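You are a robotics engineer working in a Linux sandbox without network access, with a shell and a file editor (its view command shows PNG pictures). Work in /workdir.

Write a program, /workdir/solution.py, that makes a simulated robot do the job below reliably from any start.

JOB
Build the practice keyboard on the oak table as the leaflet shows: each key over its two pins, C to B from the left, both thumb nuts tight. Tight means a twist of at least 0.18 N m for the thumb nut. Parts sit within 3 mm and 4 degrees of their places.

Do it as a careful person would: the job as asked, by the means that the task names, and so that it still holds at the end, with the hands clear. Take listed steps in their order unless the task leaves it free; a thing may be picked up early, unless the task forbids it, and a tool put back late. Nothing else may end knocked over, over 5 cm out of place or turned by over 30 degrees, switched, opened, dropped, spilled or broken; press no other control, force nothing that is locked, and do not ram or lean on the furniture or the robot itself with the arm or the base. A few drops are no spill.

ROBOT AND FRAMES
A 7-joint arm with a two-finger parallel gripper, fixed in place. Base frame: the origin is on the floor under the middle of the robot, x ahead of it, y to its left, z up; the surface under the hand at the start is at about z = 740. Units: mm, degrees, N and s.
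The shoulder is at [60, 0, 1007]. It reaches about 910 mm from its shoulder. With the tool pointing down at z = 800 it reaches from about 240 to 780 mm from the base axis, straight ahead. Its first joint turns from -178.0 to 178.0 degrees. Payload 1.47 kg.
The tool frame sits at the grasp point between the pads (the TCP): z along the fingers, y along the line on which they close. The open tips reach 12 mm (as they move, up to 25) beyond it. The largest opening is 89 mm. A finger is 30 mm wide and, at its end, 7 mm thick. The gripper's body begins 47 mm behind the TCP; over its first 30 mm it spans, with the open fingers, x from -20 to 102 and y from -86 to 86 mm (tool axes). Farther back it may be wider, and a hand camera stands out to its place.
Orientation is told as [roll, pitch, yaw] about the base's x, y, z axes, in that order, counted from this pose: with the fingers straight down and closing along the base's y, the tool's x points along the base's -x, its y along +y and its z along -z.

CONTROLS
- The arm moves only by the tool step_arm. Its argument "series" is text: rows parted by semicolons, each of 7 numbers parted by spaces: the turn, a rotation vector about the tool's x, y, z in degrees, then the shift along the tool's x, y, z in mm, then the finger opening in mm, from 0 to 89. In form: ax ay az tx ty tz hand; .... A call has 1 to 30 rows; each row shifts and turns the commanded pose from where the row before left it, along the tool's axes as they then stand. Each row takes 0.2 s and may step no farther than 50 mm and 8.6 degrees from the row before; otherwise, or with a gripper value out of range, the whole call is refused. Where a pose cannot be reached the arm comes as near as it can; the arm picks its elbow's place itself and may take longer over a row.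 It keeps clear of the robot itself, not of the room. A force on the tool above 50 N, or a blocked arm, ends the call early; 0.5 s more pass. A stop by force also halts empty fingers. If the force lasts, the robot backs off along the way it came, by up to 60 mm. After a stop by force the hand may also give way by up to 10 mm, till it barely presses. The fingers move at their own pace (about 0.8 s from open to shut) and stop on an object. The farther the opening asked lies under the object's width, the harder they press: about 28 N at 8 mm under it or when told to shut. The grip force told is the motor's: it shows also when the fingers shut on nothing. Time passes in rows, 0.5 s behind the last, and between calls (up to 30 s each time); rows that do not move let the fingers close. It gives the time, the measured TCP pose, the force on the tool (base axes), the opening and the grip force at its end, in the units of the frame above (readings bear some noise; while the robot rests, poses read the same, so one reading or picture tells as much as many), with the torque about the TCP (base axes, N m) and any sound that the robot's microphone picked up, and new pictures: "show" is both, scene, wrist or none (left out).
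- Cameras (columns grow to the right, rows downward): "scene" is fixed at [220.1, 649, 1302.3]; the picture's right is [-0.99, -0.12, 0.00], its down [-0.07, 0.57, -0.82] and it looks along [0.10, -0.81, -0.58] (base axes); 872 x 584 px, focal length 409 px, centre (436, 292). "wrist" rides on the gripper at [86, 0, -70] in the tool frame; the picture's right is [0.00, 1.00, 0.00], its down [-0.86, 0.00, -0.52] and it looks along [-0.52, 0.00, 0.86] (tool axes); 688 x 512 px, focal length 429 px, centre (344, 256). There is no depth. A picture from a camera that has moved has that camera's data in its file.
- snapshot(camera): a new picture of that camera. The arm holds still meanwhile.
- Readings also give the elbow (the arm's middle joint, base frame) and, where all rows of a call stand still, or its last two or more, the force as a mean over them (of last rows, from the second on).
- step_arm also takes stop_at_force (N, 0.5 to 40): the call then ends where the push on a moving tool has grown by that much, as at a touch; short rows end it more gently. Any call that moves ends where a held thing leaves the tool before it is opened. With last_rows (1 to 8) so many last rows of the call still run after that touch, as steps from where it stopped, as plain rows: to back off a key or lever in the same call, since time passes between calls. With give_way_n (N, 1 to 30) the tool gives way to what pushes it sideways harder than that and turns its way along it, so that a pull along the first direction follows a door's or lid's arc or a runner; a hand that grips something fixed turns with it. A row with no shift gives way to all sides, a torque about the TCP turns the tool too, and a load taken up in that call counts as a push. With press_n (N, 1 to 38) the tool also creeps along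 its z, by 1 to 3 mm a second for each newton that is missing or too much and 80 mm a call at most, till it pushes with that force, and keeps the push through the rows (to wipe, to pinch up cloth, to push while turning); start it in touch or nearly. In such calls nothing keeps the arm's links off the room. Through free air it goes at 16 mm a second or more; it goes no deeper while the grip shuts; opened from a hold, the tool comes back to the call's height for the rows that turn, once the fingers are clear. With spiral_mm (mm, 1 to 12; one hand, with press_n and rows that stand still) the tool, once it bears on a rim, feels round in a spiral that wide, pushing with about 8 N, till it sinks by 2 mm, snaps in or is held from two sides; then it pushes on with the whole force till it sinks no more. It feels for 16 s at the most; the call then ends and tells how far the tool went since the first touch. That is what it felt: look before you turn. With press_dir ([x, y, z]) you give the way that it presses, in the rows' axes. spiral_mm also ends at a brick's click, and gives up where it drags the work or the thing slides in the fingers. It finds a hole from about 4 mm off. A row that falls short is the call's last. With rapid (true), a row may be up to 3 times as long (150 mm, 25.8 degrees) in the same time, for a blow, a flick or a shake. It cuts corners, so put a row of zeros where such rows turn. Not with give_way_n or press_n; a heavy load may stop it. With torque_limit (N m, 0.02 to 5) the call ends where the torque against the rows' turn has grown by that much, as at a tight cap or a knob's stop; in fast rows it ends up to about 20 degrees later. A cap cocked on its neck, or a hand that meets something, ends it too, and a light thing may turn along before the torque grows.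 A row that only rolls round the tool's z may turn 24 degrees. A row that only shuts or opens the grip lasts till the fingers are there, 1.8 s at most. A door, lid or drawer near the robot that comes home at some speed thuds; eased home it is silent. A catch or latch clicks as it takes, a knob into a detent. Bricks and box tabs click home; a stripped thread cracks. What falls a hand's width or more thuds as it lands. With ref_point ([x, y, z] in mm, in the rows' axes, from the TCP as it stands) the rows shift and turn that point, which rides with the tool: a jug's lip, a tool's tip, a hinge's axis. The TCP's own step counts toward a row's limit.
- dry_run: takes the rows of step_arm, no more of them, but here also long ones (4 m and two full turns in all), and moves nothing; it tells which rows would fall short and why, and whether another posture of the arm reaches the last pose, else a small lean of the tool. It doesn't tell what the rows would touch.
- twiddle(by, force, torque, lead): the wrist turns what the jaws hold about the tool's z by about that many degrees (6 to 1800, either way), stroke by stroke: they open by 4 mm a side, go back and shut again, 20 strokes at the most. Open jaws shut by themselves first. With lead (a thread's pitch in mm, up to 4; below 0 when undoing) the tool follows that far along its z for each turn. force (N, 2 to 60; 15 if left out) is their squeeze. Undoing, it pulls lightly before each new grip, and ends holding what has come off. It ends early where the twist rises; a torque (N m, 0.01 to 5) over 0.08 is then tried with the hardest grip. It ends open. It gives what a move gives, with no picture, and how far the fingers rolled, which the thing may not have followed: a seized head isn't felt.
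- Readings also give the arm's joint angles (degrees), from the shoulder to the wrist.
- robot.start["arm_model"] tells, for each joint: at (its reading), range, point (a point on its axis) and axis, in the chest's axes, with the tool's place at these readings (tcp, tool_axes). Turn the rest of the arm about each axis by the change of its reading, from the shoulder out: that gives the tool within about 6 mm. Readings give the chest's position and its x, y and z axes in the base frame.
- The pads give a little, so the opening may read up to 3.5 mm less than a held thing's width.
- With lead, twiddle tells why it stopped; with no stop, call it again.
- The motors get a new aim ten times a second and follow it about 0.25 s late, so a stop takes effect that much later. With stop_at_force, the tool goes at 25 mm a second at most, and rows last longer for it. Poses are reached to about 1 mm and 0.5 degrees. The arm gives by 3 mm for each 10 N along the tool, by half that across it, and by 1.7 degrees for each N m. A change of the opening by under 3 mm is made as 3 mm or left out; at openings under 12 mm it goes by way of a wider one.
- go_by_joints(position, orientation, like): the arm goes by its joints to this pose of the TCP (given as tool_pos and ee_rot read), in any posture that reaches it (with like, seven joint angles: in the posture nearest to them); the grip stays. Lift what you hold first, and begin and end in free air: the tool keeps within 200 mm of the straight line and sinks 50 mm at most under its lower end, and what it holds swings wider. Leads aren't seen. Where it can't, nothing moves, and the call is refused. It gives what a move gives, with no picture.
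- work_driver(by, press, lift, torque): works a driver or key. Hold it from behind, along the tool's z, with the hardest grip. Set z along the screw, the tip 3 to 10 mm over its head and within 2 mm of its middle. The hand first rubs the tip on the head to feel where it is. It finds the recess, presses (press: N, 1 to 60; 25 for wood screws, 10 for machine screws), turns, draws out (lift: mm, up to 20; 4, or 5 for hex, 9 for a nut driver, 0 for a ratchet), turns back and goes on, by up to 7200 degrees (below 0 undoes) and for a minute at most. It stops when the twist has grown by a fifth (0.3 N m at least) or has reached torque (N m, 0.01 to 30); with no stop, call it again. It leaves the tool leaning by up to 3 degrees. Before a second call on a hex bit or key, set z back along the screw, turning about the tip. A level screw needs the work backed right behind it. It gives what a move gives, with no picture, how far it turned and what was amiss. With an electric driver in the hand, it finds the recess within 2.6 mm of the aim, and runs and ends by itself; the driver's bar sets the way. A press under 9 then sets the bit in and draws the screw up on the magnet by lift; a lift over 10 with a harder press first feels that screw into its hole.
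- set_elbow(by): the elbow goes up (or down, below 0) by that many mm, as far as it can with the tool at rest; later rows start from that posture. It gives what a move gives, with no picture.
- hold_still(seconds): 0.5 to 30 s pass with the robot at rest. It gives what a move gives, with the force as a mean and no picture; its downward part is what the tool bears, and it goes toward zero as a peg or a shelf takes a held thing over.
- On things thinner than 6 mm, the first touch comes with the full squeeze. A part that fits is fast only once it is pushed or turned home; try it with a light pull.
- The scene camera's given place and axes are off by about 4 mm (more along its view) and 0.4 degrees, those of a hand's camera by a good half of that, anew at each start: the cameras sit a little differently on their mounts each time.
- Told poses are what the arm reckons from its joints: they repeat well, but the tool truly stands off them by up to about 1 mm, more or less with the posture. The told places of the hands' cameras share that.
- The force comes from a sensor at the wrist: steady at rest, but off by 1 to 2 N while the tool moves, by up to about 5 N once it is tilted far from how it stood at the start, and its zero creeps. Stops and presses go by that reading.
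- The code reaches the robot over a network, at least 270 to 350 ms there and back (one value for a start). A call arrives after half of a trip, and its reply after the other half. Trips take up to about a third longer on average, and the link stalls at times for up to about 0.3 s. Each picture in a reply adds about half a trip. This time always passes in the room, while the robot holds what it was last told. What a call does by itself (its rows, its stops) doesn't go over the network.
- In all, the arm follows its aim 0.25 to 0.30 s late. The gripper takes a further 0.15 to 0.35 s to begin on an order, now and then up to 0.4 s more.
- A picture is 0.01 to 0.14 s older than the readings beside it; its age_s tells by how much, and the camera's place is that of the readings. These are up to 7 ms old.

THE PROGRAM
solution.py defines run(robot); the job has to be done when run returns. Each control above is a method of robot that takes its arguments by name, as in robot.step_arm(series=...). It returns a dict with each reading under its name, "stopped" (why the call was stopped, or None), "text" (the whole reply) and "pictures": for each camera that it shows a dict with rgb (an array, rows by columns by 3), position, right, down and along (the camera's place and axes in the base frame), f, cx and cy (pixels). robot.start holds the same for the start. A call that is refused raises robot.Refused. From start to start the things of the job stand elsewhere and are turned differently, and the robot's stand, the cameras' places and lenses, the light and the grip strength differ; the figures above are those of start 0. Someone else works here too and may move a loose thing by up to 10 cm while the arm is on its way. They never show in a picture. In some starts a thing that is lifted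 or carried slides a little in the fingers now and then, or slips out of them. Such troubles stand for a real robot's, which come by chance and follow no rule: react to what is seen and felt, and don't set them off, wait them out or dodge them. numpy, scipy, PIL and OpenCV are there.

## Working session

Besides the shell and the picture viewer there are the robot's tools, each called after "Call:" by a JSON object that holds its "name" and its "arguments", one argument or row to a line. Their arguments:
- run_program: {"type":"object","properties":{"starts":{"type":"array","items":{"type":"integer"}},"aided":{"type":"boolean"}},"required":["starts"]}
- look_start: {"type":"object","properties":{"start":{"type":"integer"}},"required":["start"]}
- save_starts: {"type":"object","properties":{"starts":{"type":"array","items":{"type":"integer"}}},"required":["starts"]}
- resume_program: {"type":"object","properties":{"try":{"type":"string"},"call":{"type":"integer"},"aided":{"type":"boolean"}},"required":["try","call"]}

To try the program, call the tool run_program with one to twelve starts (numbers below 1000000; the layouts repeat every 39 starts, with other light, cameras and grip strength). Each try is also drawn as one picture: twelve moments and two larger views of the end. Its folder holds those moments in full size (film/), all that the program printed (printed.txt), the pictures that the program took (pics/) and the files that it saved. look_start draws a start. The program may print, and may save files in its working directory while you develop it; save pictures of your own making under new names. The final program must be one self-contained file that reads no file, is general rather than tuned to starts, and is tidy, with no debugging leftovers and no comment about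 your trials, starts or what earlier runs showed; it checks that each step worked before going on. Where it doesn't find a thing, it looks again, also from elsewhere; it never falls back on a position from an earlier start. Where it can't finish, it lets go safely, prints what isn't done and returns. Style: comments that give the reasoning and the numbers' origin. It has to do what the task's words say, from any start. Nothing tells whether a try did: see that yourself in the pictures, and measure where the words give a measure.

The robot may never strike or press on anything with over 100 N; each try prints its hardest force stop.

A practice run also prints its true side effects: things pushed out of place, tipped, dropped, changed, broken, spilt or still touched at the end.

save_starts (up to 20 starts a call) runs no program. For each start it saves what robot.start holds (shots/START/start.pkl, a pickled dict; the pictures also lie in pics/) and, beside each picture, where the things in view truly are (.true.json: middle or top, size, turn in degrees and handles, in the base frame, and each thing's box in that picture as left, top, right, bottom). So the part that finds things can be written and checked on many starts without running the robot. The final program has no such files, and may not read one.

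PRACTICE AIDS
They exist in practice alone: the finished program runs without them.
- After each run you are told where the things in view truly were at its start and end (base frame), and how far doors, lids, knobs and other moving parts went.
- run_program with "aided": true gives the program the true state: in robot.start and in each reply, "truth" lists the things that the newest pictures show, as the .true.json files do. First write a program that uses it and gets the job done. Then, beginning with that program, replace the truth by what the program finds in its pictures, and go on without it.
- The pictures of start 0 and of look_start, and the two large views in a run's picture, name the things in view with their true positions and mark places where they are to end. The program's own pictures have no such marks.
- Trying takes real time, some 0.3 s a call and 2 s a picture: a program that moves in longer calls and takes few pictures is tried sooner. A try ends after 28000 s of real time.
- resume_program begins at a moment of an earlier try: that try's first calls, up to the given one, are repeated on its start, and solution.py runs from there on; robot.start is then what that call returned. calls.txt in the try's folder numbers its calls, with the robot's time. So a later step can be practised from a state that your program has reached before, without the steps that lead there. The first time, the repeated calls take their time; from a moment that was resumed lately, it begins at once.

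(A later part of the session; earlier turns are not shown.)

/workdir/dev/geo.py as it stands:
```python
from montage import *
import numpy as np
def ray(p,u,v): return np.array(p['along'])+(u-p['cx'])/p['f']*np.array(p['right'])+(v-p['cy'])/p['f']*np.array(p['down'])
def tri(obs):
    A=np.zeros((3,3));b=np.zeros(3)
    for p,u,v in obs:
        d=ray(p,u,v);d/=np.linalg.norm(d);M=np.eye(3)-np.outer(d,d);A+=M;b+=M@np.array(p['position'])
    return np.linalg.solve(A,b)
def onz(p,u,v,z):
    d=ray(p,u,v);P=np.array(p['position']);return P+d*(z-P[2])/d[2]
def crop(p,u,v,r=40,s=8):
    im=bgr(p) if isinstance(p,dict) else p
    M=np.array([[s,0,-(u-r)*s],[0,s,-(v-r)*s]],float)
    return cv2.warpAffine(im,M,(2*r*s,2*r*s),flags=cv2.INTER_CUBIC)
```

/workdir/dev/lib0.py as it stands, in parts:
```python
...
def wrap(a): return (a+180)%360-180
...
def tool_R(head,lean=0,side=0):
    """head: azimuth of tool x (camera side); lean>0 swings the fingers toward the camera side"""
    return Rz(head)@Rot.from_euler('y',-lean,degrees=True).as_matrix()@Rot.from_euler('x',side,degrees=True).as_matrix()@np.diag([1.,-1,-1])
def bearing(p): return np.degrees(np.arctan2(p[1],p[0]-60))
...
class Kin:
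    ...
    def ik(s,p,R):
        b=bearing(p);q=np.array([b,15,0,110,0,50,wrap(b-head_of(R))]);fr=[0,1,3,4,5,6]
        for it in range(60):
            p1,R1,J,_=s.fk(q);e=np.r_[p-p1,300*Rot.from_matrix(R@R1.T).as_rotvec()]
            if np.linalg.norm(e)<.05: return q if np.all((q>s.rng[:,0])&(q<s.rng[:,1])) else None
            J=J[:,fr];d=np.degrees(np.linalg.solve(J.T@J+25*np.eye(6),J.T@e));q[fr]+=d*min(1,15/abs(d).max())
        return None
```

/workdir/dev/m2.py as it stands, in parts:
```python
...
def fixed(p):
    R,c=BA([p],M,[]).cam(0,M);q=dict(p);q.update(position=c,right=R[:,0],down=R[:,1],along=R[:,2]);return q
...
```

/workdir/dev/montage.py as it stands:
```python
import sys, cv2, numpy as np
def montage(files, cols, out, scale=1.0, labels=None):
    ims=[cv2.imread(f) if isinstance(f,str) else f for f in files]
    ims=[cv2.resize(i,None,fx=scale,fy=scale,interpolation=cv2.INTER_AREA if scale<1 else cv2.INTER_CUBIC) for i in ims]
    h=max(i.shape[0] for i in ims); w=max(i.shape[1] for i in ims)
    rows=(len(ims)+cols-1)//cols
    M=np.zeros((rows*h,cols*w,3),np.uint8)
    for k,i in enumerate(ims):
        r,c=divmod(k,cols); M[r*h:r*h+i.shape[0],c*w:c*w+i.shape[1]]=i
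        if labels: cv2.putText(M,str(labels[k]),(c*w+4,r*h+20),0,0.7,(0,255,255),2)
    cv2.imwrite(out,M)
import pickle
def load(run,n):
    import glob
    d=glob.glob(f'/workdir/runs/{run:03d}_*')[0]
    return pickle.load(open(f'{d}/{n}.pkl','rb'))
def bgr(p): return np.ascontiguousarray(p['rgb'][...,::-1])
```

Call:
{"name": "run_program", "arguments": {
  "starts": [0]
}}

```text
start 0: the program ran to its end; ended at 143 s after 91 calls; force stops 0; side effects: pk key c is still touched; picture: runs/006_start0/film.png
truly, at the start (base frame, mm): red dot key middle [475.0, 216.0, 749.0], turned 0.0 degrees; orange dot key middle [734.0, 240.0, 749.0], turned 168.0 degrees; yellow dot key middle [302.0, 186.0, 749.0], turned 1.0 degrees; green dot key middle [527.0, 177.0, 749.0], turned 3.0 degrees; blue dot key middle [350.0, 213.0, 749.0], turned 2.0 degrees; purple dot key middle [602.0, 241.0, 749.0], turned 6.0 degrees; pink dot key middle [412.0, 238.0, 749.0], turned -1.0 degrees; sharp key middle [321.0, -345.0, 755.0], turned -173.0 degrees; sharp key middle [367.0, -345.0, 755.0], turned -178.0 degrees; sharp key middle [412.0, -353.0, 755.0], turned 179.0 degrees; sharp key middle [448.0, -317.0, 755.0], turned 178.0 degrees; sharp key middle [506.0, -338.0, 755.0], turned 178.0 degrees; end block middle [574.0, -339.0, 756.0], turned -179.0 degrees; end block middle [629.0, -364.0, 756.0], turned 2.0 degrees; key rail middle [314.0, -114.0, 747.0], turned -84.0 degrees; thumb nut middle [345.0, -516.0, 747.0], turned 115.0 degrees
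truly, at the end (base frame, mm): red dot key middle [498.0, -10.0, 808.0], turned -90.0 degrees; orange dot key middle [734.0, 240.0, 749.0], turned 168.0 degrees; yellow dot key middle [302.0, 186.0, 749.0], turned 1.0 degrees; green dot key middle [527.0, 177.0, 749.0], turned 3.0 degrees; blue dot key middle [350.0, 213.0, 749.0], turned 2.0 degrees; purple dot key middle [602.0, 241.0, 749.0], turned 6.0 degrees; pink dot key middle [412.0, 238.0, 749.0], turned -1.0 degrees; sharp key middle [321.0, -345.0, 755.0], turned -173.0 degrees; sharp key middle [367.0, -345.0, 755.0], turned -178.0 degrees; sharp key middle [412.0, -353.0, 755.0], turned 179.0 degrees; sharp key middle [448.0, -317.0, 755.0], turned 178.0 degrees; sharp key middle [506.0, -338.0, 755.0], turned 178.0 degrees; end block middle [574.0, -339.0, 756.0], turned -179.0 degrees; key rail middle [314.0, -114.0, 747.0], turned -84.0 degrees; thumb nut middle [345.0, -516.0, 747.0], turned 115.0 degrees; thumb nut middle [502.0, -481.0, 747.0], turned 142.0 degrees
 [-0.2, -0.2, -0.3] 88.9 0.0 None [44.0, 13.9, 6.0, 111.1, -1.8, 54.7, -38.9]
jump [ 240.  470. 1130.] [ 69.    6.8   0.   81.9  -0.   91.3 -21. ] [239.9, 470.4, 1130.9] [0.1, 0.1, -90.1] [65.4, 6.8, 4.1, 81.9, -0.5, 91.3, -20.4] 1.9000000000000057
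go [ 240.  470. 1130.] err [0.3 0.2 0.4] [ 0.   0.  -0.2] [-0.1, 0.1, -0.1] 88.9 0.1 None [65.4, 6.8, 4.0, 81.8, -0.5, 91.3, -20.5]
go [ 240.  470. 1130.] err [0.3 0.2 0.4] [ 0.   0.  -0.2] [-0.3, -0.1, -0.1] 35.7 0.0 None [65.4, 6.8, 4.0, 81.8, -0.5, 91.3, -20.5]
go [ 240.  470. 1130.] err [0.3 0.2 0.4] [ 0.   0.  -0.2] [-0.3, 0.0, -0.3] 18.2 0.1 None [65.4, 6.8, 4.0, 81.8, -0.5, 91.3, -20.5]
go [ 240.  470. 1130.] err [0.3 0.2 0.5] [ 0.   0.  -0.2] [-0.1, 0.1, -0.2] 0.0 22.6 None [65.4, 6.8, 4.0, 81.8, -0.5, 91.3, -20.5]
jump [ 240.  470. 1130.] [  69.     6.8    0.    81.9   -0.    91.3 -111. ] [239.8, 470.0, 1130.1] [0.0, 0.0, 0.0] [67.5, 6.8, 1.7, 81.9, -0.2, 91.3, -110.8] 3.799999999999997
jump [ 240.  470. 1130.] [ 69.    6.8   0.   82.   -0.   91.2 139. ] [240.2, 470.0, 1130.0] [-0.2, -0.1, 110.0] [71.8, 6.5, -3.0, 82.4, 0.2, 90.9, 138.8] 6.5
go [ 240.  470. 1130.] err [0.1 0.  0. ] [ 0.16 -0.15  0.1 ] [-0.1, -0.3, 0.1] 18.6 0.1 None [71.8, 6.5, -3.0, 82.4, 0.2, 90.9, 138.7]
jump [470.8 207.5 860. ] [ 26.8   6.7   0.  127.9   0.   45.4 -62.9] [470.8, 207.3, 859.8] [-0.2, 0.0, -90.6] [29.8, 6.7, -3.1, 127.8, 0.6, 45.6, -63.2] 5.5
go [470.7 207.5 772.5] err [ 0.   0.4 -0.3] [ 0.    0.2  -0.16] [0.2, 0.3, 0.0] 18.6 0.0 None [29.1, 17.7, -2.2, 130.6, 1.4, 31.9, -63.7]
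go [470.7 207.5 772.5] err [-0.1 -0.1 -0.1] [ 0.    0.2  -0.26] [0.2, 0.2, -0.1] 12.2 27.8 None [29.1, 17.7, -2.2, 130.7, 1.4, 31.8, -63.7]
go [470.7 207.5 860. ] err [-0.2 -0.4 -0.1] [-0.1   0.2  -0.26] [-0.1, 0.0, -0.9] 12.2 27.7 None [28.7, 6.7, -1.9, 127.9, 0.4, 45.7, -63.0]
t: 138.7
tool_pos: [470.7, 207.3, 859.8]
ee_rot: [-0.2, 0.0, -90.6]
wrist_force: [0.0, 0.1, -0.9]
mean force: [0.06, 0.01, -0.76]
moment: [-0.04, 0.0, -0.01]
width: 12.2
grasp_force: 27.7
joint angles: [28.7, 6.7, -2.0, 127.9, 0.4, 45.6, -63.0]
elbow: [137.0, 40.1, 1292.1]
chest position: [-0.2, -0.2, 1007.1]
chest axes: [[1.0, 0.0, 0.0], [0.0, 1.0, 0.0], [0.0, 0.0, 1.0]]
jump [491.   -6.1 860. ] [ -0.8   1.7   0.  134.2   0.   44.2  -0.7] [491.1, -6.3, 859.9] [-0.1, -0.2, 180.0] [16.1, 1.8, -17.0, 134.0, 0.9, 44.4, -1.6] 4.599999999999994
go [491.   -6.1 831. ] err [0.2 0.2 0. ] [0.1 0.2 0.2] [-0.2, -0.3, -0.8] 12.2 28.1 None [15.8, 5.5, -16.7, 135.5, 2.6, 39.5, -3.0]
```

```bash
cd /workdir; cut -c1-200 runs/006_start0/printed.txt
```

```text
jump [495.  -6. 900.] [ -0.8  -1.7   0.  130.6   0.   51.1  -0.8] [494.5, -5.7, 900.1] [0.2, -0.1, -179.9] [-20.9, -1.8, 20.1, 130.5, 0.5, 51.3, -1.2] 3.4
t: 3.4
tool_pos: [494.5, -5.7, 900.1]
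ee_rot: [0.2, -0.1, -179.9]
wrist_force: [-0.1, 0.0, -0.2]
moment: [-0.01, -0.02, 0.01]
width: 88.9
grasp_force: 0.1
joint angles: [-20.9, -1.8, 20.1, 130.5, 0.5, 51.3, -1.2]
elbow: [104.2, 3.0, 1301.0]
chest position: [-0.2, -0.2, 1007.1]
chest axes: [[1.0, 0.0, 0.0], [0.0, 1.0, 0.0], [0.0, 0.0, 1.0]]
go [495.  -6. 900.] err [-0.4  0.   0.2] [-0.2  0.1  0. ] [0.0, 0.1, -0.1] 88.9 0.0 None [-20.9, -1.8, 20.1, 130.5, 0.6, 51.3, -1.2]
go [495  -6 860] err [-0.3 -0.4  0.3] [-0.2  0.1  0. ] [-0.2, 0.2, 0.2] 88.9 0.0 None [-20.6, 2.4, 19.9, 133.3, -1.5, 44.5, 0.4]
go [495  -6 850] err [ 0.  -0.1  0.2] [-0.2  0.1  0. ] [0.0, -0.4, -0.1] 88.9 0.0 None [-20.5, 3.7, 19.8, 133.8, -2.1, 42.8, 0.8]
go [495  -6 848] err [-0.3 -0.6  0. ] [-0.2  0.1  0. ] [0.0, 0.2, 0.0] 88.9 0.1 None [-20.5, 3.9, 19.8, 133.9, -2.3, 42.5, 0.9]
go [495  -6 846] err [-0.4 -0.4  0. ] [-0.2  0.1  0. ] [-0.4, 0.1, 0.1] 88.9 0.1 None [-20.4, 4.2, 19.7, 134.0, -2.4, 42.1, 1.0]
go [495  -6 844] err [-0.2 -0.4  0.2] [-0.2  0.1  0. ] [0.0, 0.0, -0.2] 88.9 0.0 None [-20.4, 4.4, 19.7, 134.1, -2.5, 41.8, 1.1]
go [495  -6 842] err [-0.2 -0.2  0.3] [-0.2  0.1  0. ] [0.4, 0.0, 0.1] 88.9 0.1 None [-20.4, 4.7, 19.7, 134.3, -2.7, 41.4, 1.2]
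go [495  -6 840] err [-0.2 -0.6 -0.1] [-0.2  0.1  0. ] [0.1, -0.2, 0.1] 88.9 0.0 None [-20.4, 5.0, 19.6, 134.4, -2.8, 41.1, 1.4]
go [495.   -5.8 840. ] err [-0.1 -0.8  0.1] [-0.2  0.1  0. ] [0.3, -0.2, 0.1] 88.9 0.0 None [-20.4, 4.9, 19.6, 134.3, -2.8, 41.1, 1.3]
go [495.   -5.6 840. ] err [-0.2  0.6  0. ] [-0.2  0.1  0. ] [0.1, -0.1, 0.2] 88.9 0.1 None [-20.3, 4.9, 19.7, 134.4, -2.8, 41.1, 1.5]
go [495.   -5.4 840. ] err [-0.2  0.3  0.1] [-0.2  0.1  0. ] [0.1, 0.0, 0.2] 88.9 0.3 None [-20.3, 4.9, 19.7, 134.4, -2.8, 41.1, 1.5]
go [495.   -5.2 840. ] err [-0.2  0.1  0.1] [-0.2  0.1  0. ] [0.1, -0.1, 0.2] 88.9 0.0 None [-20.3, 4.9, 19.7, 134.4, -2.8, 41.1, 1.5]
go [495  -5 840] err [-0.2 -0.1  0.1] [-0.2  0.1  0. ] [0.2, 0.1, 0.1] 88.9 0.2 None [-20.3, 4.9, 19.7, 134.4, -2.8, 41.1, 1.5]
go [495.   -4.5 840. ] err [-0.3  0.3  0.2] [-0.2  0.1  0. ] [0.0, 0.1, 0.2] 88.9 0.1 None [-20.2, 4.9, 19.8, 134.4, -2.8, 41.1, 1.6]
go [495  -4 840] err [-0.3 -0.3  0.2] [-0.2  0.1  0. ] [0.0, 0.0, 0.2] 88.9 0.1 None [-20.2, 4.9, 19.7, 134.4, -2.8, 41.1, 1.6]
go [495.   -4.2 840. ] err [-0.3 -0.1  0.2] [-0.2  0.1  0. ] [0.0, 0.0, 0.3] 88.9 0.1 None [-20.2, 4.9, 19.7, 134.4, -2.8, 41.1, 1.6]
go [495.   -4.4 840. ] err [-0.3  0.1  0.2] [-0.2  0.1  0. ] [0.0, -0.1, 0.1] 88.9 0.1 None [-20.2, 4.9, 19.7, 134.4, -2.8, 41.1, 1.6]
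go [495.   -4.6 840. ] err [-0.3  0.3  0.2] [-0.2  0.1  0. ] [0.1, -0.1, 0.2] 88.9 0.0 None [-20.2, 4.9, 19.7, 134.4, -2.8, 41.1, 1.6]
go [495.   -4.8 840. ] err [-0.3  0.5  0.2] [-0.2  0.1  0. ] [-0.1, -0.1, 0.0] 88.9 0.0 None [-20.2, 4.9, 19.7, 134.4, -2.8, 41.1, 1.6]
go [495  -5 840] err [-0.4 -0.3  0.3] [-0.2  0.1  0. ] [0.2, -0.3, 0.1] 88.9 0.1 None [-20.3, 4.9, 19.7, 134.4, -2.8, 41.1, 1.5]
go [495.   -5.5 840. ] err [-0.4  0.4  0.3] [-0.2  0.1  0. ] [0.4, -0.3, 0.0] 88.9 0.0 None [-20.3, 4.9, 19.7, 134.4, -2.8, 41.1, 1.5]
go [495  -6 840] err [-0.4 -0.5  0.2] [-0.2  0.1  0. ] [0.3, -0.3, -0.2] 88.9 0.1 None [-20.3, 4.9, 19.6, 134.4, -2.8, 41.1, 1.3]
go [495.3  -6.  840. ] err [-0.7 -0.4  0.1] [-0.2  0.1  0. ] [0.2, -0.1, -0.1] 88.9 0.1 None [-20.3, 4.9, 19.6, 134.4, -2.8, 41.1, 1.3]
go [495.6  -6.  840. ] err [ 0.4 -0.2  0.2] [-0.2  0.1  0. ] [0.1, 0.0, 0.0] 88.9 0.1 None [-20.3, 5.1, 19.6, 134.1, -2.9, 41.2, 1.4]
go [496  -6 840] err [-0.1 -0.2  0.3] [-0.2  0.1  0. ] [0.2, 0.2, 0.0] 88.9 0.0 None [-20.3, 5.1, 19.6, 134.1, -2.9, 41.1, 1.4]
go [496.5  -6.  840. ] err [0.3 0.  0.3] [-0.2  0.1  0. ] [-0.1, 0.1, 0.0] 88.9 0.1 None [-20.3, 5.3, 19.6, 133.9, -3.0, 41.2, 1.5]
go [497  -6 840] err [-0.3  0.   0.2] [-0.2  0.1  0. ] [0.2, 0.2, 0.0] 88.9 0.1 None [-20.3, 5.3, 19.6, 133.9, -3.0, 41.2, 1.5]
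go [496.7  -6.  840. ] err [0.  0.  0.2] [-0.2  0.1  0. ] [0.1, 0.1, 0.2] 88.9 0.1 None [-20.3, 5.3, 19.6, 133.9, -3.0, 41.2, 1.5]
go [496.4  -6.  840. ] err [0.3 0.  0.2] [-0.2  0.1  0. ] [-0.1, 0.2, -0.1] 88.9 0.2 None [-20.3, 5.3, 19.6, 133.9, -3.0, 41.2, 1.5]
go [496  -6 840] err [-0.3 -0.2  0.1] [-0.2  0.1  0. ] [-0.2, 0.1, 0.1] 88.9 0.1 None [-20.3, 5.1, 19.6, 134.2, -2.9, 41.1, 1.4]
go [495.5  -6.  840. ] err [ 0.3 -0.2  0.1] [-0.2  0.1  0. ] [-0.1, 0.2, 0.1] 88.9 0.1 None [-20.3, 5.1, 19.6, 134.1, -2.9, 41.1, 1.4]
go [495  -6 840] err [-0.2 -0.5  0.2] [-0.2  0.1  0. ] [0.0, 0.1, 0.3] 88.9 0.0 None [-20.3, 4.9, 19.6, 134.4, -2.8, 41.1, 1.3]
go [495  -6 840] err [-0.2 -0.5  0.2] [-0.2  0.1 -0.1] [0.0, 0.0, 0.1] 88.9 0.0 None [-20.3, 4.9, 19.6, 134.4, -2.8, 41.1, 1.3]
go [495  -6 840] err [-0.2 -0.5  0.2] [-0.2  0.1 -0.2] [0.0, 0.2, 0.3] 88.9 0.1 None [-20.3, 4.9, 19.6, 134.4, -2.8, 41.1, 1.3]
go [495  -6 840] err [-0.2 -0.5  0.2] [-0.2  0.1 -0.3] [-0.1, 0.1, 0.2] 88.9 0.0 None [-20.3, 4.9, 19.6, 134.4, -2.8, 41.1, 1.3]
go [495  -6 840] err [-0.2 -0.5  0.2] [-0.2  0.1  0. ] [-0.2, 0.0, 0.1] 88.9 0.1 None [-20.3, 4.9, 19.6, 134.4, -2.8, 41.1, 0.8]
go [495  -6 840] err [-0.2 -0.5  0.2] [-0.2  0.1 -0.2] [0.0, -0.1, 0.2] 88.9 0.0 None [-20.3, 4.9, 19.6, 134.4, -2.8, 41.1, 0.8]
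go [495  -6 840] err [-0.2 -0.5  0.2] [-0.2  0.1  0. ] [-0.2, 0.0, 0.1] 88.9 0.1 None [-20.3, 4.9, 19.6, 134.4, -2.8, 41.1, 0.8]
go [495  -6 840] err [-0.2 -0.5  0.2] [-0.2  0.1  0.2] [0.0, -0.1, 0.1] 88.9 0.1 None [-20.3, 4.9, 19.6, 134.4, -2.8, 41.1, 0.8]
go [495  -6 840] err [-0.2 -0.5  0.2] [-0.2  0.1 -0.1] [0.0, -0.1, 0.1] 88.9 0.0 None [-20.3, 4.9, 19.6, 134.4, -2.8, 41.1, 1.3]
go [495  -6 840] err [-0.2 -0.5  0.2] [-0.2  0.1  0. ] [-0.1, -0.1, 0.2] 88.9 0.0 None [-20.3, 4.9, 19.6, 134.4, -2.8, 41.1, 1.3]
go [495  -6 900] err [-0.2 -0.1 -0.1] [-0.2  0.  -0. ] [0.1, 0.1, -0.3] 88.9 0.1 None [-20.2, -1.8, 19.4, 130.6, 0.5, 51.1, -1.1]
jump [640. 120. 850.] [ 11.7  30.3   0.   95.4   0.   54.3 -78.3] [640.4, 120.9, 850.1] [0.0, 0.1, -90.0] [10.7, 30.3, 1.2, 95.3, -0.6, 54.4, -77.9] 2.6999999999999957
jump [400. 380. 850.] [ 48.2  16.    0.  117.1   0.   46.9 -41.8] [399.5, 380.5, 850.5] [0.2, 0.1, -90.2] [46.5, 15.8, 1.9, 117.4, -0.8, 46.6, -41.0] 1.8000000000000043
go [400 400 790] err [-0.2 -0.2 -0.3] [ 0.2 -0.  -0.2] [-0.1, 0.2, -0.1] 88.9 0.1 None [47.2, 24.7, 2.5, 115.7, -1.6, 39.4, -39.1]
go [400 400 745] err [0.  0.1 7.4] [ 0.1 -0.1 -0.2] [-0.4, 0.0, 0.6] 88.9 0.1 stopped in row 21: the force on the tool changed by as much as was asked; the commanded pose now lies on the row's line, a
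t: 63.9 | tool_pos: [400.0, 400.1, 752.4] | ee_rot: [0.1, 0.2, -90.2] | wrist_force: [-0.5, -0.2, 0.3] | mean force: [-0.49, -0.2, 0.39] | moment: [0.02, -0.05, -0.01] | width: 88.9 | grasp_force: 0.0
go [400 400 790] err [ 0.3 -0.4  0. ] [-0.   0.1  0.3] [-0.1, -0.1, -0.1] 50.2 0.0 None [46.5, 24.9, 3.2, 115.4, -2.0, 39.7, -39.3]
go [400 400 745] err [ 0.3  0.2 18.5] [0.  0.  0.3] [-0.4, 0.3, 0.5] 50.2 0.1 stopped in row 15: the force on the tool changed by as much as was asked; the commanded pose now lies on the row's line, a
t: 71.3 | tool_pos: [400.4, 400.2, 763.5] | ee_rot: [0.0, 0.0, -89.7] | wrist_force: [-0.3, 0.2, 0.5] | mean force: [-0.31, 0.23, 0.41] | moment: [-0.03, -0.02, 0.0] | width: 50.2 | grasp_force: 0.1 |
go [400 400 790] err [-0.5 -0.1 -0.6] [ 0.   0.1 -0.2] [-0.2, -0.2, -0.2] 28.1 0.1 None [46.3, 24.9, 3.5, 115.6, -2.2, 39.7, -38.6]
go [400 400 745] err [-0.3 -0.2 20.4] [ 0.   0.  -0.2] [-0.6, -0.1, 0.6] 28.1 0.0 stopped in row 14: the force on the tool changed by as much as was asked; the commanded pose now lies on the row's lin
t: 78.4 | tool_pos: [399.7, 399.8, 765.4] | ee_rot: [0.0, 0.0, -90.2] | wrist_force: [-0.3, 0.0, 0.3] | mean force: [-0.42, 0.07, 0.37] | moment: [-0.02, -0.05, 0.0] | width: 28.1 | grasp_force: 0.1 |
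go [400 400 790] err [ 0.1  0.4 -0.4] [ 0.   0.1 -0.2] [-0.2, 0.1, 0.0] 12.9 0.0 None [46.0, 25.0, 3.8, 115.4, -2.5, 39.8, -38.4]
go [400 400 745] err [ 0.7  0.  20.8] [-0.1  0.1  0.3] [-0.2, 0.0, 0.5] 12.9 0.1 stopped in row 14: the force on the tool changed by as much as was asked; the commanded pose now lies on the row's line
t: 85.6 | tool_pos: [400.7, 400.1, 765.8] | ee_rot: [-0.1, 0.0, -89.7] | wrist_force: [0.1, 0.0, 0.0] | mean force: [0.02, 0.06, 0.17] | moment: [0.0, 0.0, 0.0] | width: 12.9 | grasp_force: 0.0 | join
go [400 400 790] err [-0.5  0.2 -0.5] [ 0.   0.1 -0.2] [-0.4, 0.2, -0.2] 0.0 22.5 None [45.7, 25.0, 4.2, 115.4, -2.7, 39.8, -38.2]
go [400 400 745] err [-0.3  0.1 19.7] [-0.1  0.1 -0.2] [-0.3, -0.3, 0.6] 0.0 22.9 stopped in row 15: the force on the tool changed by as much as was asked; the commanded pose now lies on the row's lin
t: 92.8 | tool_pos: [399.7, 400.1, 764.7] | ee_rot: [-0.1, 0.0, -90.2] | wrist_force: [-0.3, 0.0, 0.4] | mean force: [-0.27, -0.01, 0.32] | moment: [0.0, -0.04, 0.0] | width: 0.0 | grasp_force: 22.9 |
go [400 400 900] err [-1.1 -0.4 -0.2] [ 0.3 -0.2 -0.2] [-0.2, -0.2, -0.3] 88.9 0.0 None [44.0, 13.9, 6.0, 111.1, -1.8, 54.7, -38.9]
jump [ 240.  470. 1130.] [ 69.    6.8   0.   81.9  -0.   91.3 -21. ] [239.9, 470.4, 1130.9] [0.1, 0.1, -90.1] [65.4, 6.8, 4.1, 81.9, -0.5, 91.3, -20.4] 1.9000000000000057
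go [ 240.  470. 1130.] err [0.3 0.2 0.4] [ 0.   0.  -0.2] [-0.1, 0.1, -0.1] 88.9 0.1 None [65.4, 6.8, 4.0, 81.8, -0.5, 91.3, -20.5]
go [ 240.  470. 1130.] err [0.3 0.2 0.4] [ 0.   0.  -0.2] [-0.3, -0.1, -0.1] 35.7 0.0 None [65.4, 6.8, 4.0, 81.8, -0.5, 91.3, -20.5]
go [ 240.  470. 1130.] err [0.3 0.2 0.4] [ 0.   0.  -0.2] [-0.3, 0.0, -0.3] 18.2 0.1 None [65.4, 6.8, 4.0, 81.8, -0.5, 91.3, -20.5]
go [ 240.  470. 1130.] err [0.3 0.2 0.5] [ 0.   0.  -0.2] [-0.1, 0.1, -0.2] 0.0 22.6 None [65.4, 6.8, 4.0, 81.8, -0.5, 91.3, -20.5]
jump [ 240.  470. 1130.] [  69.     6.8    0.    81.9   -0.    91.3 -111. ] [239.8, 470.0, 1130.1] [0.0, 0.0, 0.0] [67.5, 6.8, 1.7, 81.9, -0.2, 91.3, -110.8] 3.799999999999997
jump [ 240.  470. 1130.] [ 69.    6.8   0.   82.   -0.   91.2 139. ] [240.2, 470.0, 1130.0] [-0.2, -0.1, 110.0] [71.8, 6.5, -3.0, 82.4, 0.2, 90.9, 138.8] 6.5
go [ 240.  470. 1130.] err [0.1 0.  0. ] [ 0.16 -0.15  0.1 ] [-0.1, -0.3, 0.1] 18.6 0.1 None [71.8, 6.5, -3.0, 82.4, 0.2, 90.9, 138.7]
jump [470.8 207.5 860. ] [ 26.8   6.7   0.  127.9   0.   45.4 -62.9] [470.8, 207.3, 859.8] [-0.2, 0.0, -90.6] [29.8, 6.7, -3.1, 127.8, 0.6, 45.6, -63.2] 5.5
go [470.7 207.5 772.5] err [ 0.   0.4 -0.3] [ 0.    0.2  -0.16] [0.2, 0.3, 0.0] 18.6 0.0 None [29.1, 17.7, -2.2, 130.6, 1.4, 31.9, -63.7]
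go [470.7 207.5 772.5] err [-0.1 -0.1 -0.1] [ 0.    0.2  -0.26] [0.2, 0.2, -0.1] 12.2 27.8 None [29.1, 17.7, -2.2, 130.7, 1.4, 31.8, -63.7]
go [470.7 207.5 860. ] err [-0.2 -0.4 -0.1] [-0.1   0.2  -0.26] [-0.1, 0.0, -0.9] 12.2 27.7 None [28.7, 6.7, -1.9, 127.9, 0.4, 45.7, -63.0]
t: 138.7
tool_pos: [470.7, 207.3, 859.8]
ee_rot: [-0.2, 0.0, -90.6]
wrist_force: [0.0, 0.1, -0.9]
mean force: [0.06, 0.01, -0.76]
moment: [-0.04, 0.0, -0.01]
width: 12.2
grasp_force: 27.7
joint angles: [28.7, 6.7, -2.0, 127.9, 0.4, 45.6, -63.0]
elbow: [137.0, 40.1, 1292.1]
chest position: [-0.2, -0.2, 1007.1]
chest axes: [[1.0, 0.0, 0.0], [0.0, 1.0, 0.0], [0.0, 0.0, 1.0]]
jump [491.   -6.1 860. ] [ -0.8   1.7   0.  134.2   0.   44.2  -0.7] [491.1, -6.3, 859.9] [-0.1, -0.2, 180.0] [16.1, 1.8, -17.0, 134.0, 0.9, 44.4, -1.6] 4.599999999999994
go [491.   -6.1 831. ] err [0.2 0.2 0. ] [0.1 0.2 0.2] [-0.2, -0.3, -0.8] 12.2 28.1 None [15.8, 5.5, -16.7, 135.5, 2.6, 39.5, -3.0]
```

```bash
cd /workdir/dev; python3 -c "
from geo import *
ims=[bgr(load(6,x))[20:440,200:660] for x in ['g90_89','g90_36','g90_19','g180']]
montage(ims,4,'../view/m1.png',1.1)
n=['k0','k1','k2','k3','k4','gw_36']
montage([bgr(load(6,x)) for x in n],3,'../view/m2.png',1.0,n)
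"
```

```text
(no output)
```

View /workdir/view/m1.png

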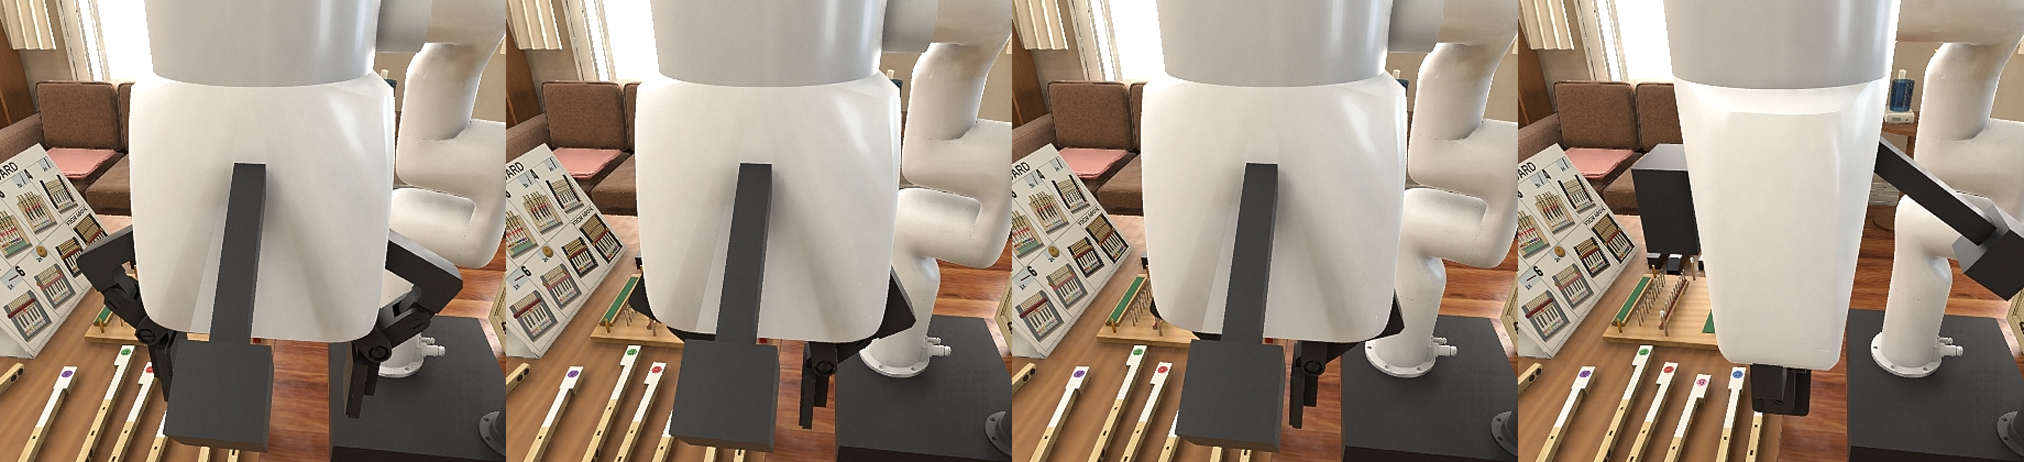

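View /workdir/view/m2.png

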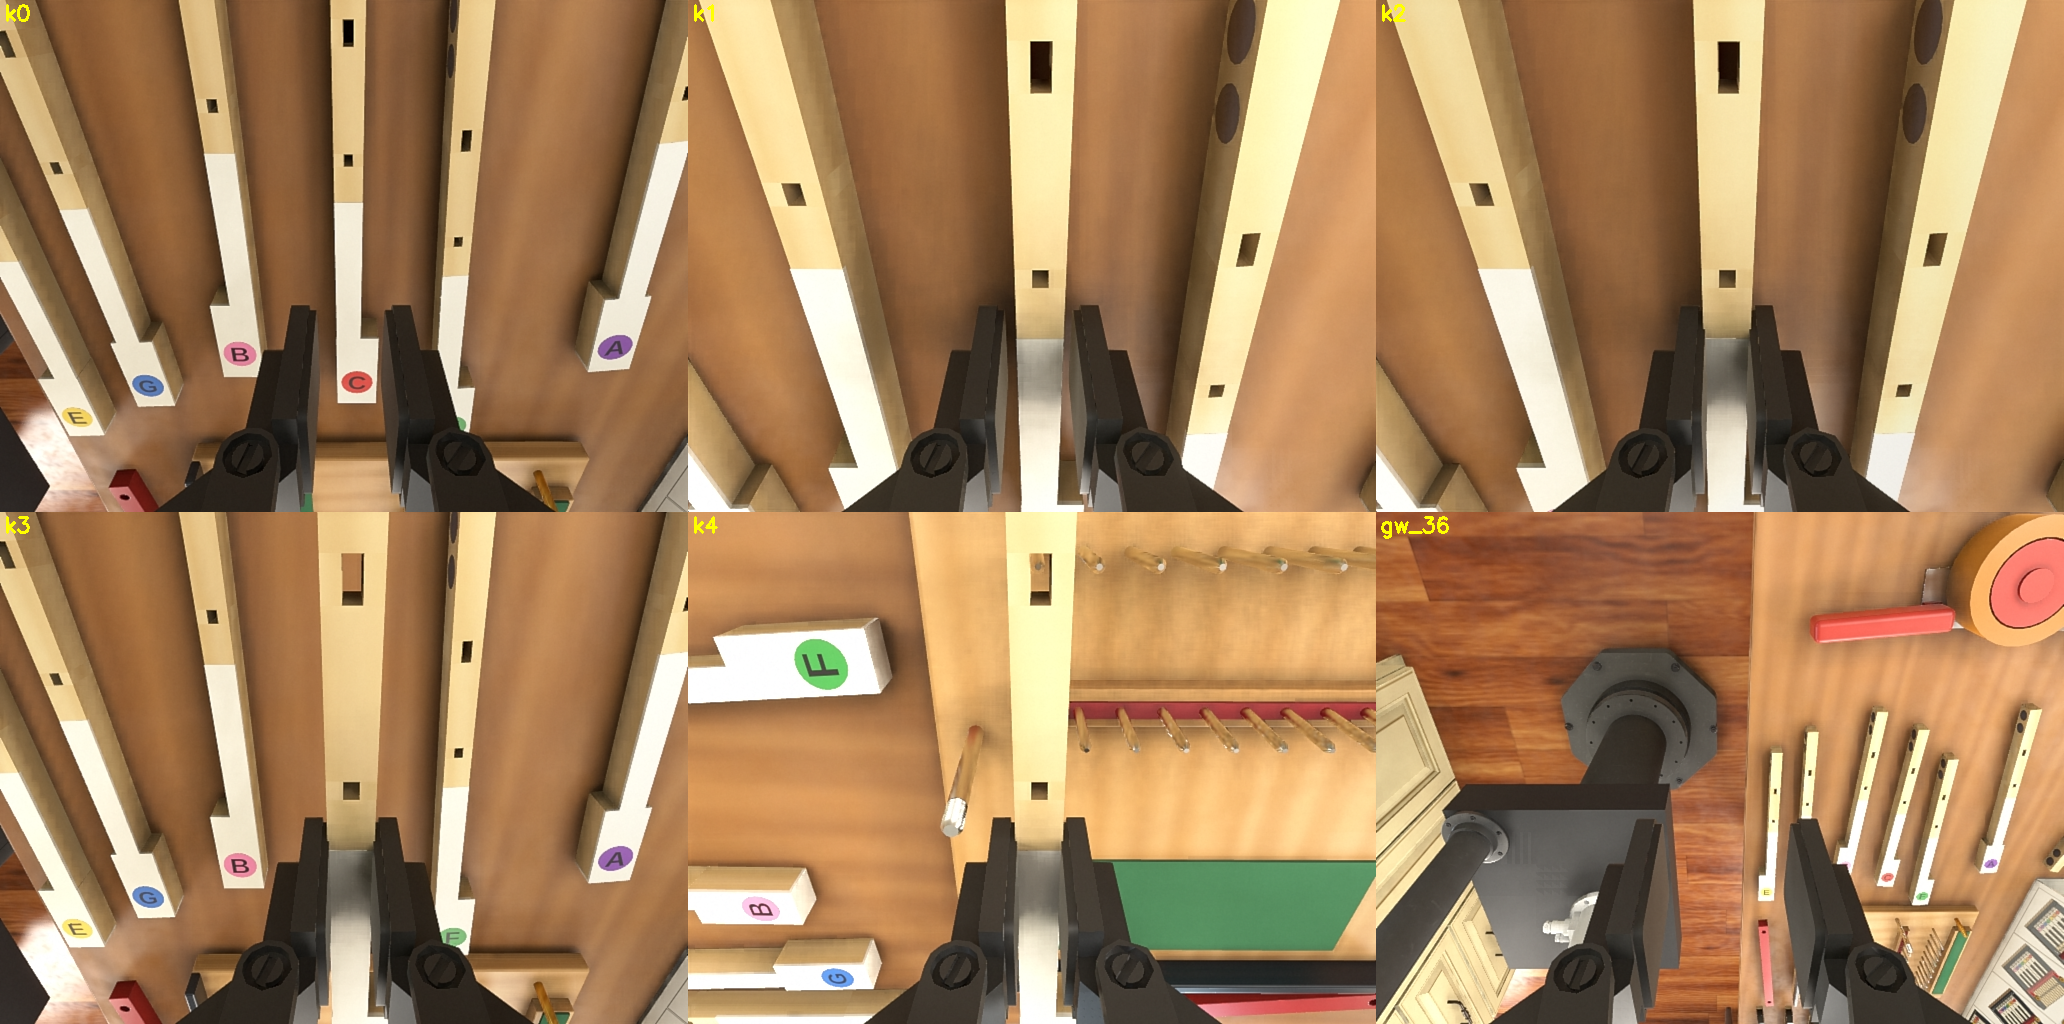

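```bash
cd /workdir/dev; cat > far.py <<'E'
exec(open('lib0.py').read())
import json
from m2 import *
v=[fixed(load(4,'v%d'%i)['pictures']['wrist']) for i in range(6)]
fl=lambda u,w:(688-u,512-w)
print('BL',tri([(v[0],*fl(209,165)),(v[1],*fl(155,502)),(v[5],*fl(279,472))]).round(1))
print('BR',onz(v[0],*fl(669,171),745).round(1))
print('left edge',tri([(v[1],*fl(162,97)),(v[3],*fl(306,11))]).round(1),tri([(v[1],*fl(163,302)),(v[3],*fl(306,280)),(v[5],*fl(297,168))]).round(1))
a=tri([(v[0],*fl(209,165)),(v[1],*fl(155,502)),(v[5],*fl(279,472))]);b=tri([(v[1],*fl(162,97)),(v[3],*fl(306,11))]);c=onz(v[0],*fl(669,171),a[2])
n=np.cross(b-a,c-a);n/=np.linalg.norm(n);print(n,np.linalg.norm(c-a))
for uv in (fl(400,45),fl(650,45)):
    d=ray(v[1],*uv);print('top',(v[1]['position']+d*((a-v[1]['position'])@n)/(d@n)).round())
d=pickle.load(open('../shots/0/start.pkl','rb'));K=Kin(d)
def ok(g,h,L,s):
    R=tool_R(h,L,s);p=np.array([*g,750])-R[:,2]*24;q=K.ik(p+[0,0,0],R)
    return q is not None and q[3]>45 and K.ik(p+[0,0,30],R) is not None
for s in (6,9,11,13,14,15,17,18,26,33,36,27,35):
    t=json.load(open(f'../shots/{s}/pics/000_scene.true.json'))['things']
    for x in t:
        c=np.array(x['centre'][:2]);h=x['yaw']+90
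        if np.hypot(c[0]-60,c[1])<750: continue
        if abs(wrap(h-bearing(c)))>90: h+=180
        a=np.array([np.cos(np.radians(h)),np.sin(np.radians(h))]);g=c-a*108;sg=np.sign(wrap(bearing(g)-h))
        r1=next(((sd,L) for sd in range(0,41,5) for L in (0,15,30,45,55) if ok(g,h,L,sg*sd) or ok(g,h,L,-sg*sd)),None)
        r2=next(((al,L) for al in range(0,81,5) for L in (0,15,30,45,55) if ok(g,h+sg*al,L,0)),None)
        print(s,x['name'],round(np.hypot(g[0]-60,g[1])),'psi',round(wrap(bearing(g)-h)),'side,lean',r1,'misalign,lean',r2)
E
python3 far.py
```

```text
BL [703.4  86.8 743. ]
BR [ 694.1 -354.7  745. ]
left edge [844.6  75.2 977. ] [772.7  76.5 863.6]
[ 0.85558325 -0.01545412 -0.5174345 ] 443.32195915499494
top [ 858.  -79. 1004.]
top [ 856. -237. 1005.]
6 orange dot key 827 psi -80 side,lean (30, 0) misalign,lean (40, 45)
9 orange dot key 767 psi -62 side,lean (0, 45) misalign,lean (0, 45)
11 orange dot key 750 psi -1 side,lean (0, 15) misalign,lean (0, 15)
13 orange dot key 744 psi 7 side,lean (0, 15) misalign,lean (0, 15)
14 orange dot key 798 psi 77 side,lean (20, 15) misalign,lean (25, 45)
15 orange dot key 761 psi -23 side,lean (0, 15) misalign,lean (0, 15)
17 orange dot key 810 psi -79 side,lean (25, 0) misalign,lean (30, 55)
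17 purple dot key 728 psi -75 side,lean (0, 30) misalign,lean (0, 30)
17 end block 738 psi 78 side,lean (5, 15) misalign,lean (10, 30)
18 orange dot key 752 psi -68 side,lean (0, 45) misalign,lean (0, 45)
26 orange dot key 743 psi -57 side,lean (0, 15) misalign,lean (0, 15)
33 orange dot key 788 psi -63 side,lean (5, 45) misalign,lean (10, 45)
33 end block 778 psi -35 side,lean (0, 30) misalign,lean (0, 30)
36 orange dot key 767 psi -74 side,lean (10, 15) misalign,lean (15, 30)
36 purple dot key 707 psi -61 side,lean (0, 0) misalign,lean (0, 0)
35 end block 692 psi -28 side,lean (0, 0) misalign,lean (0, 0)
```

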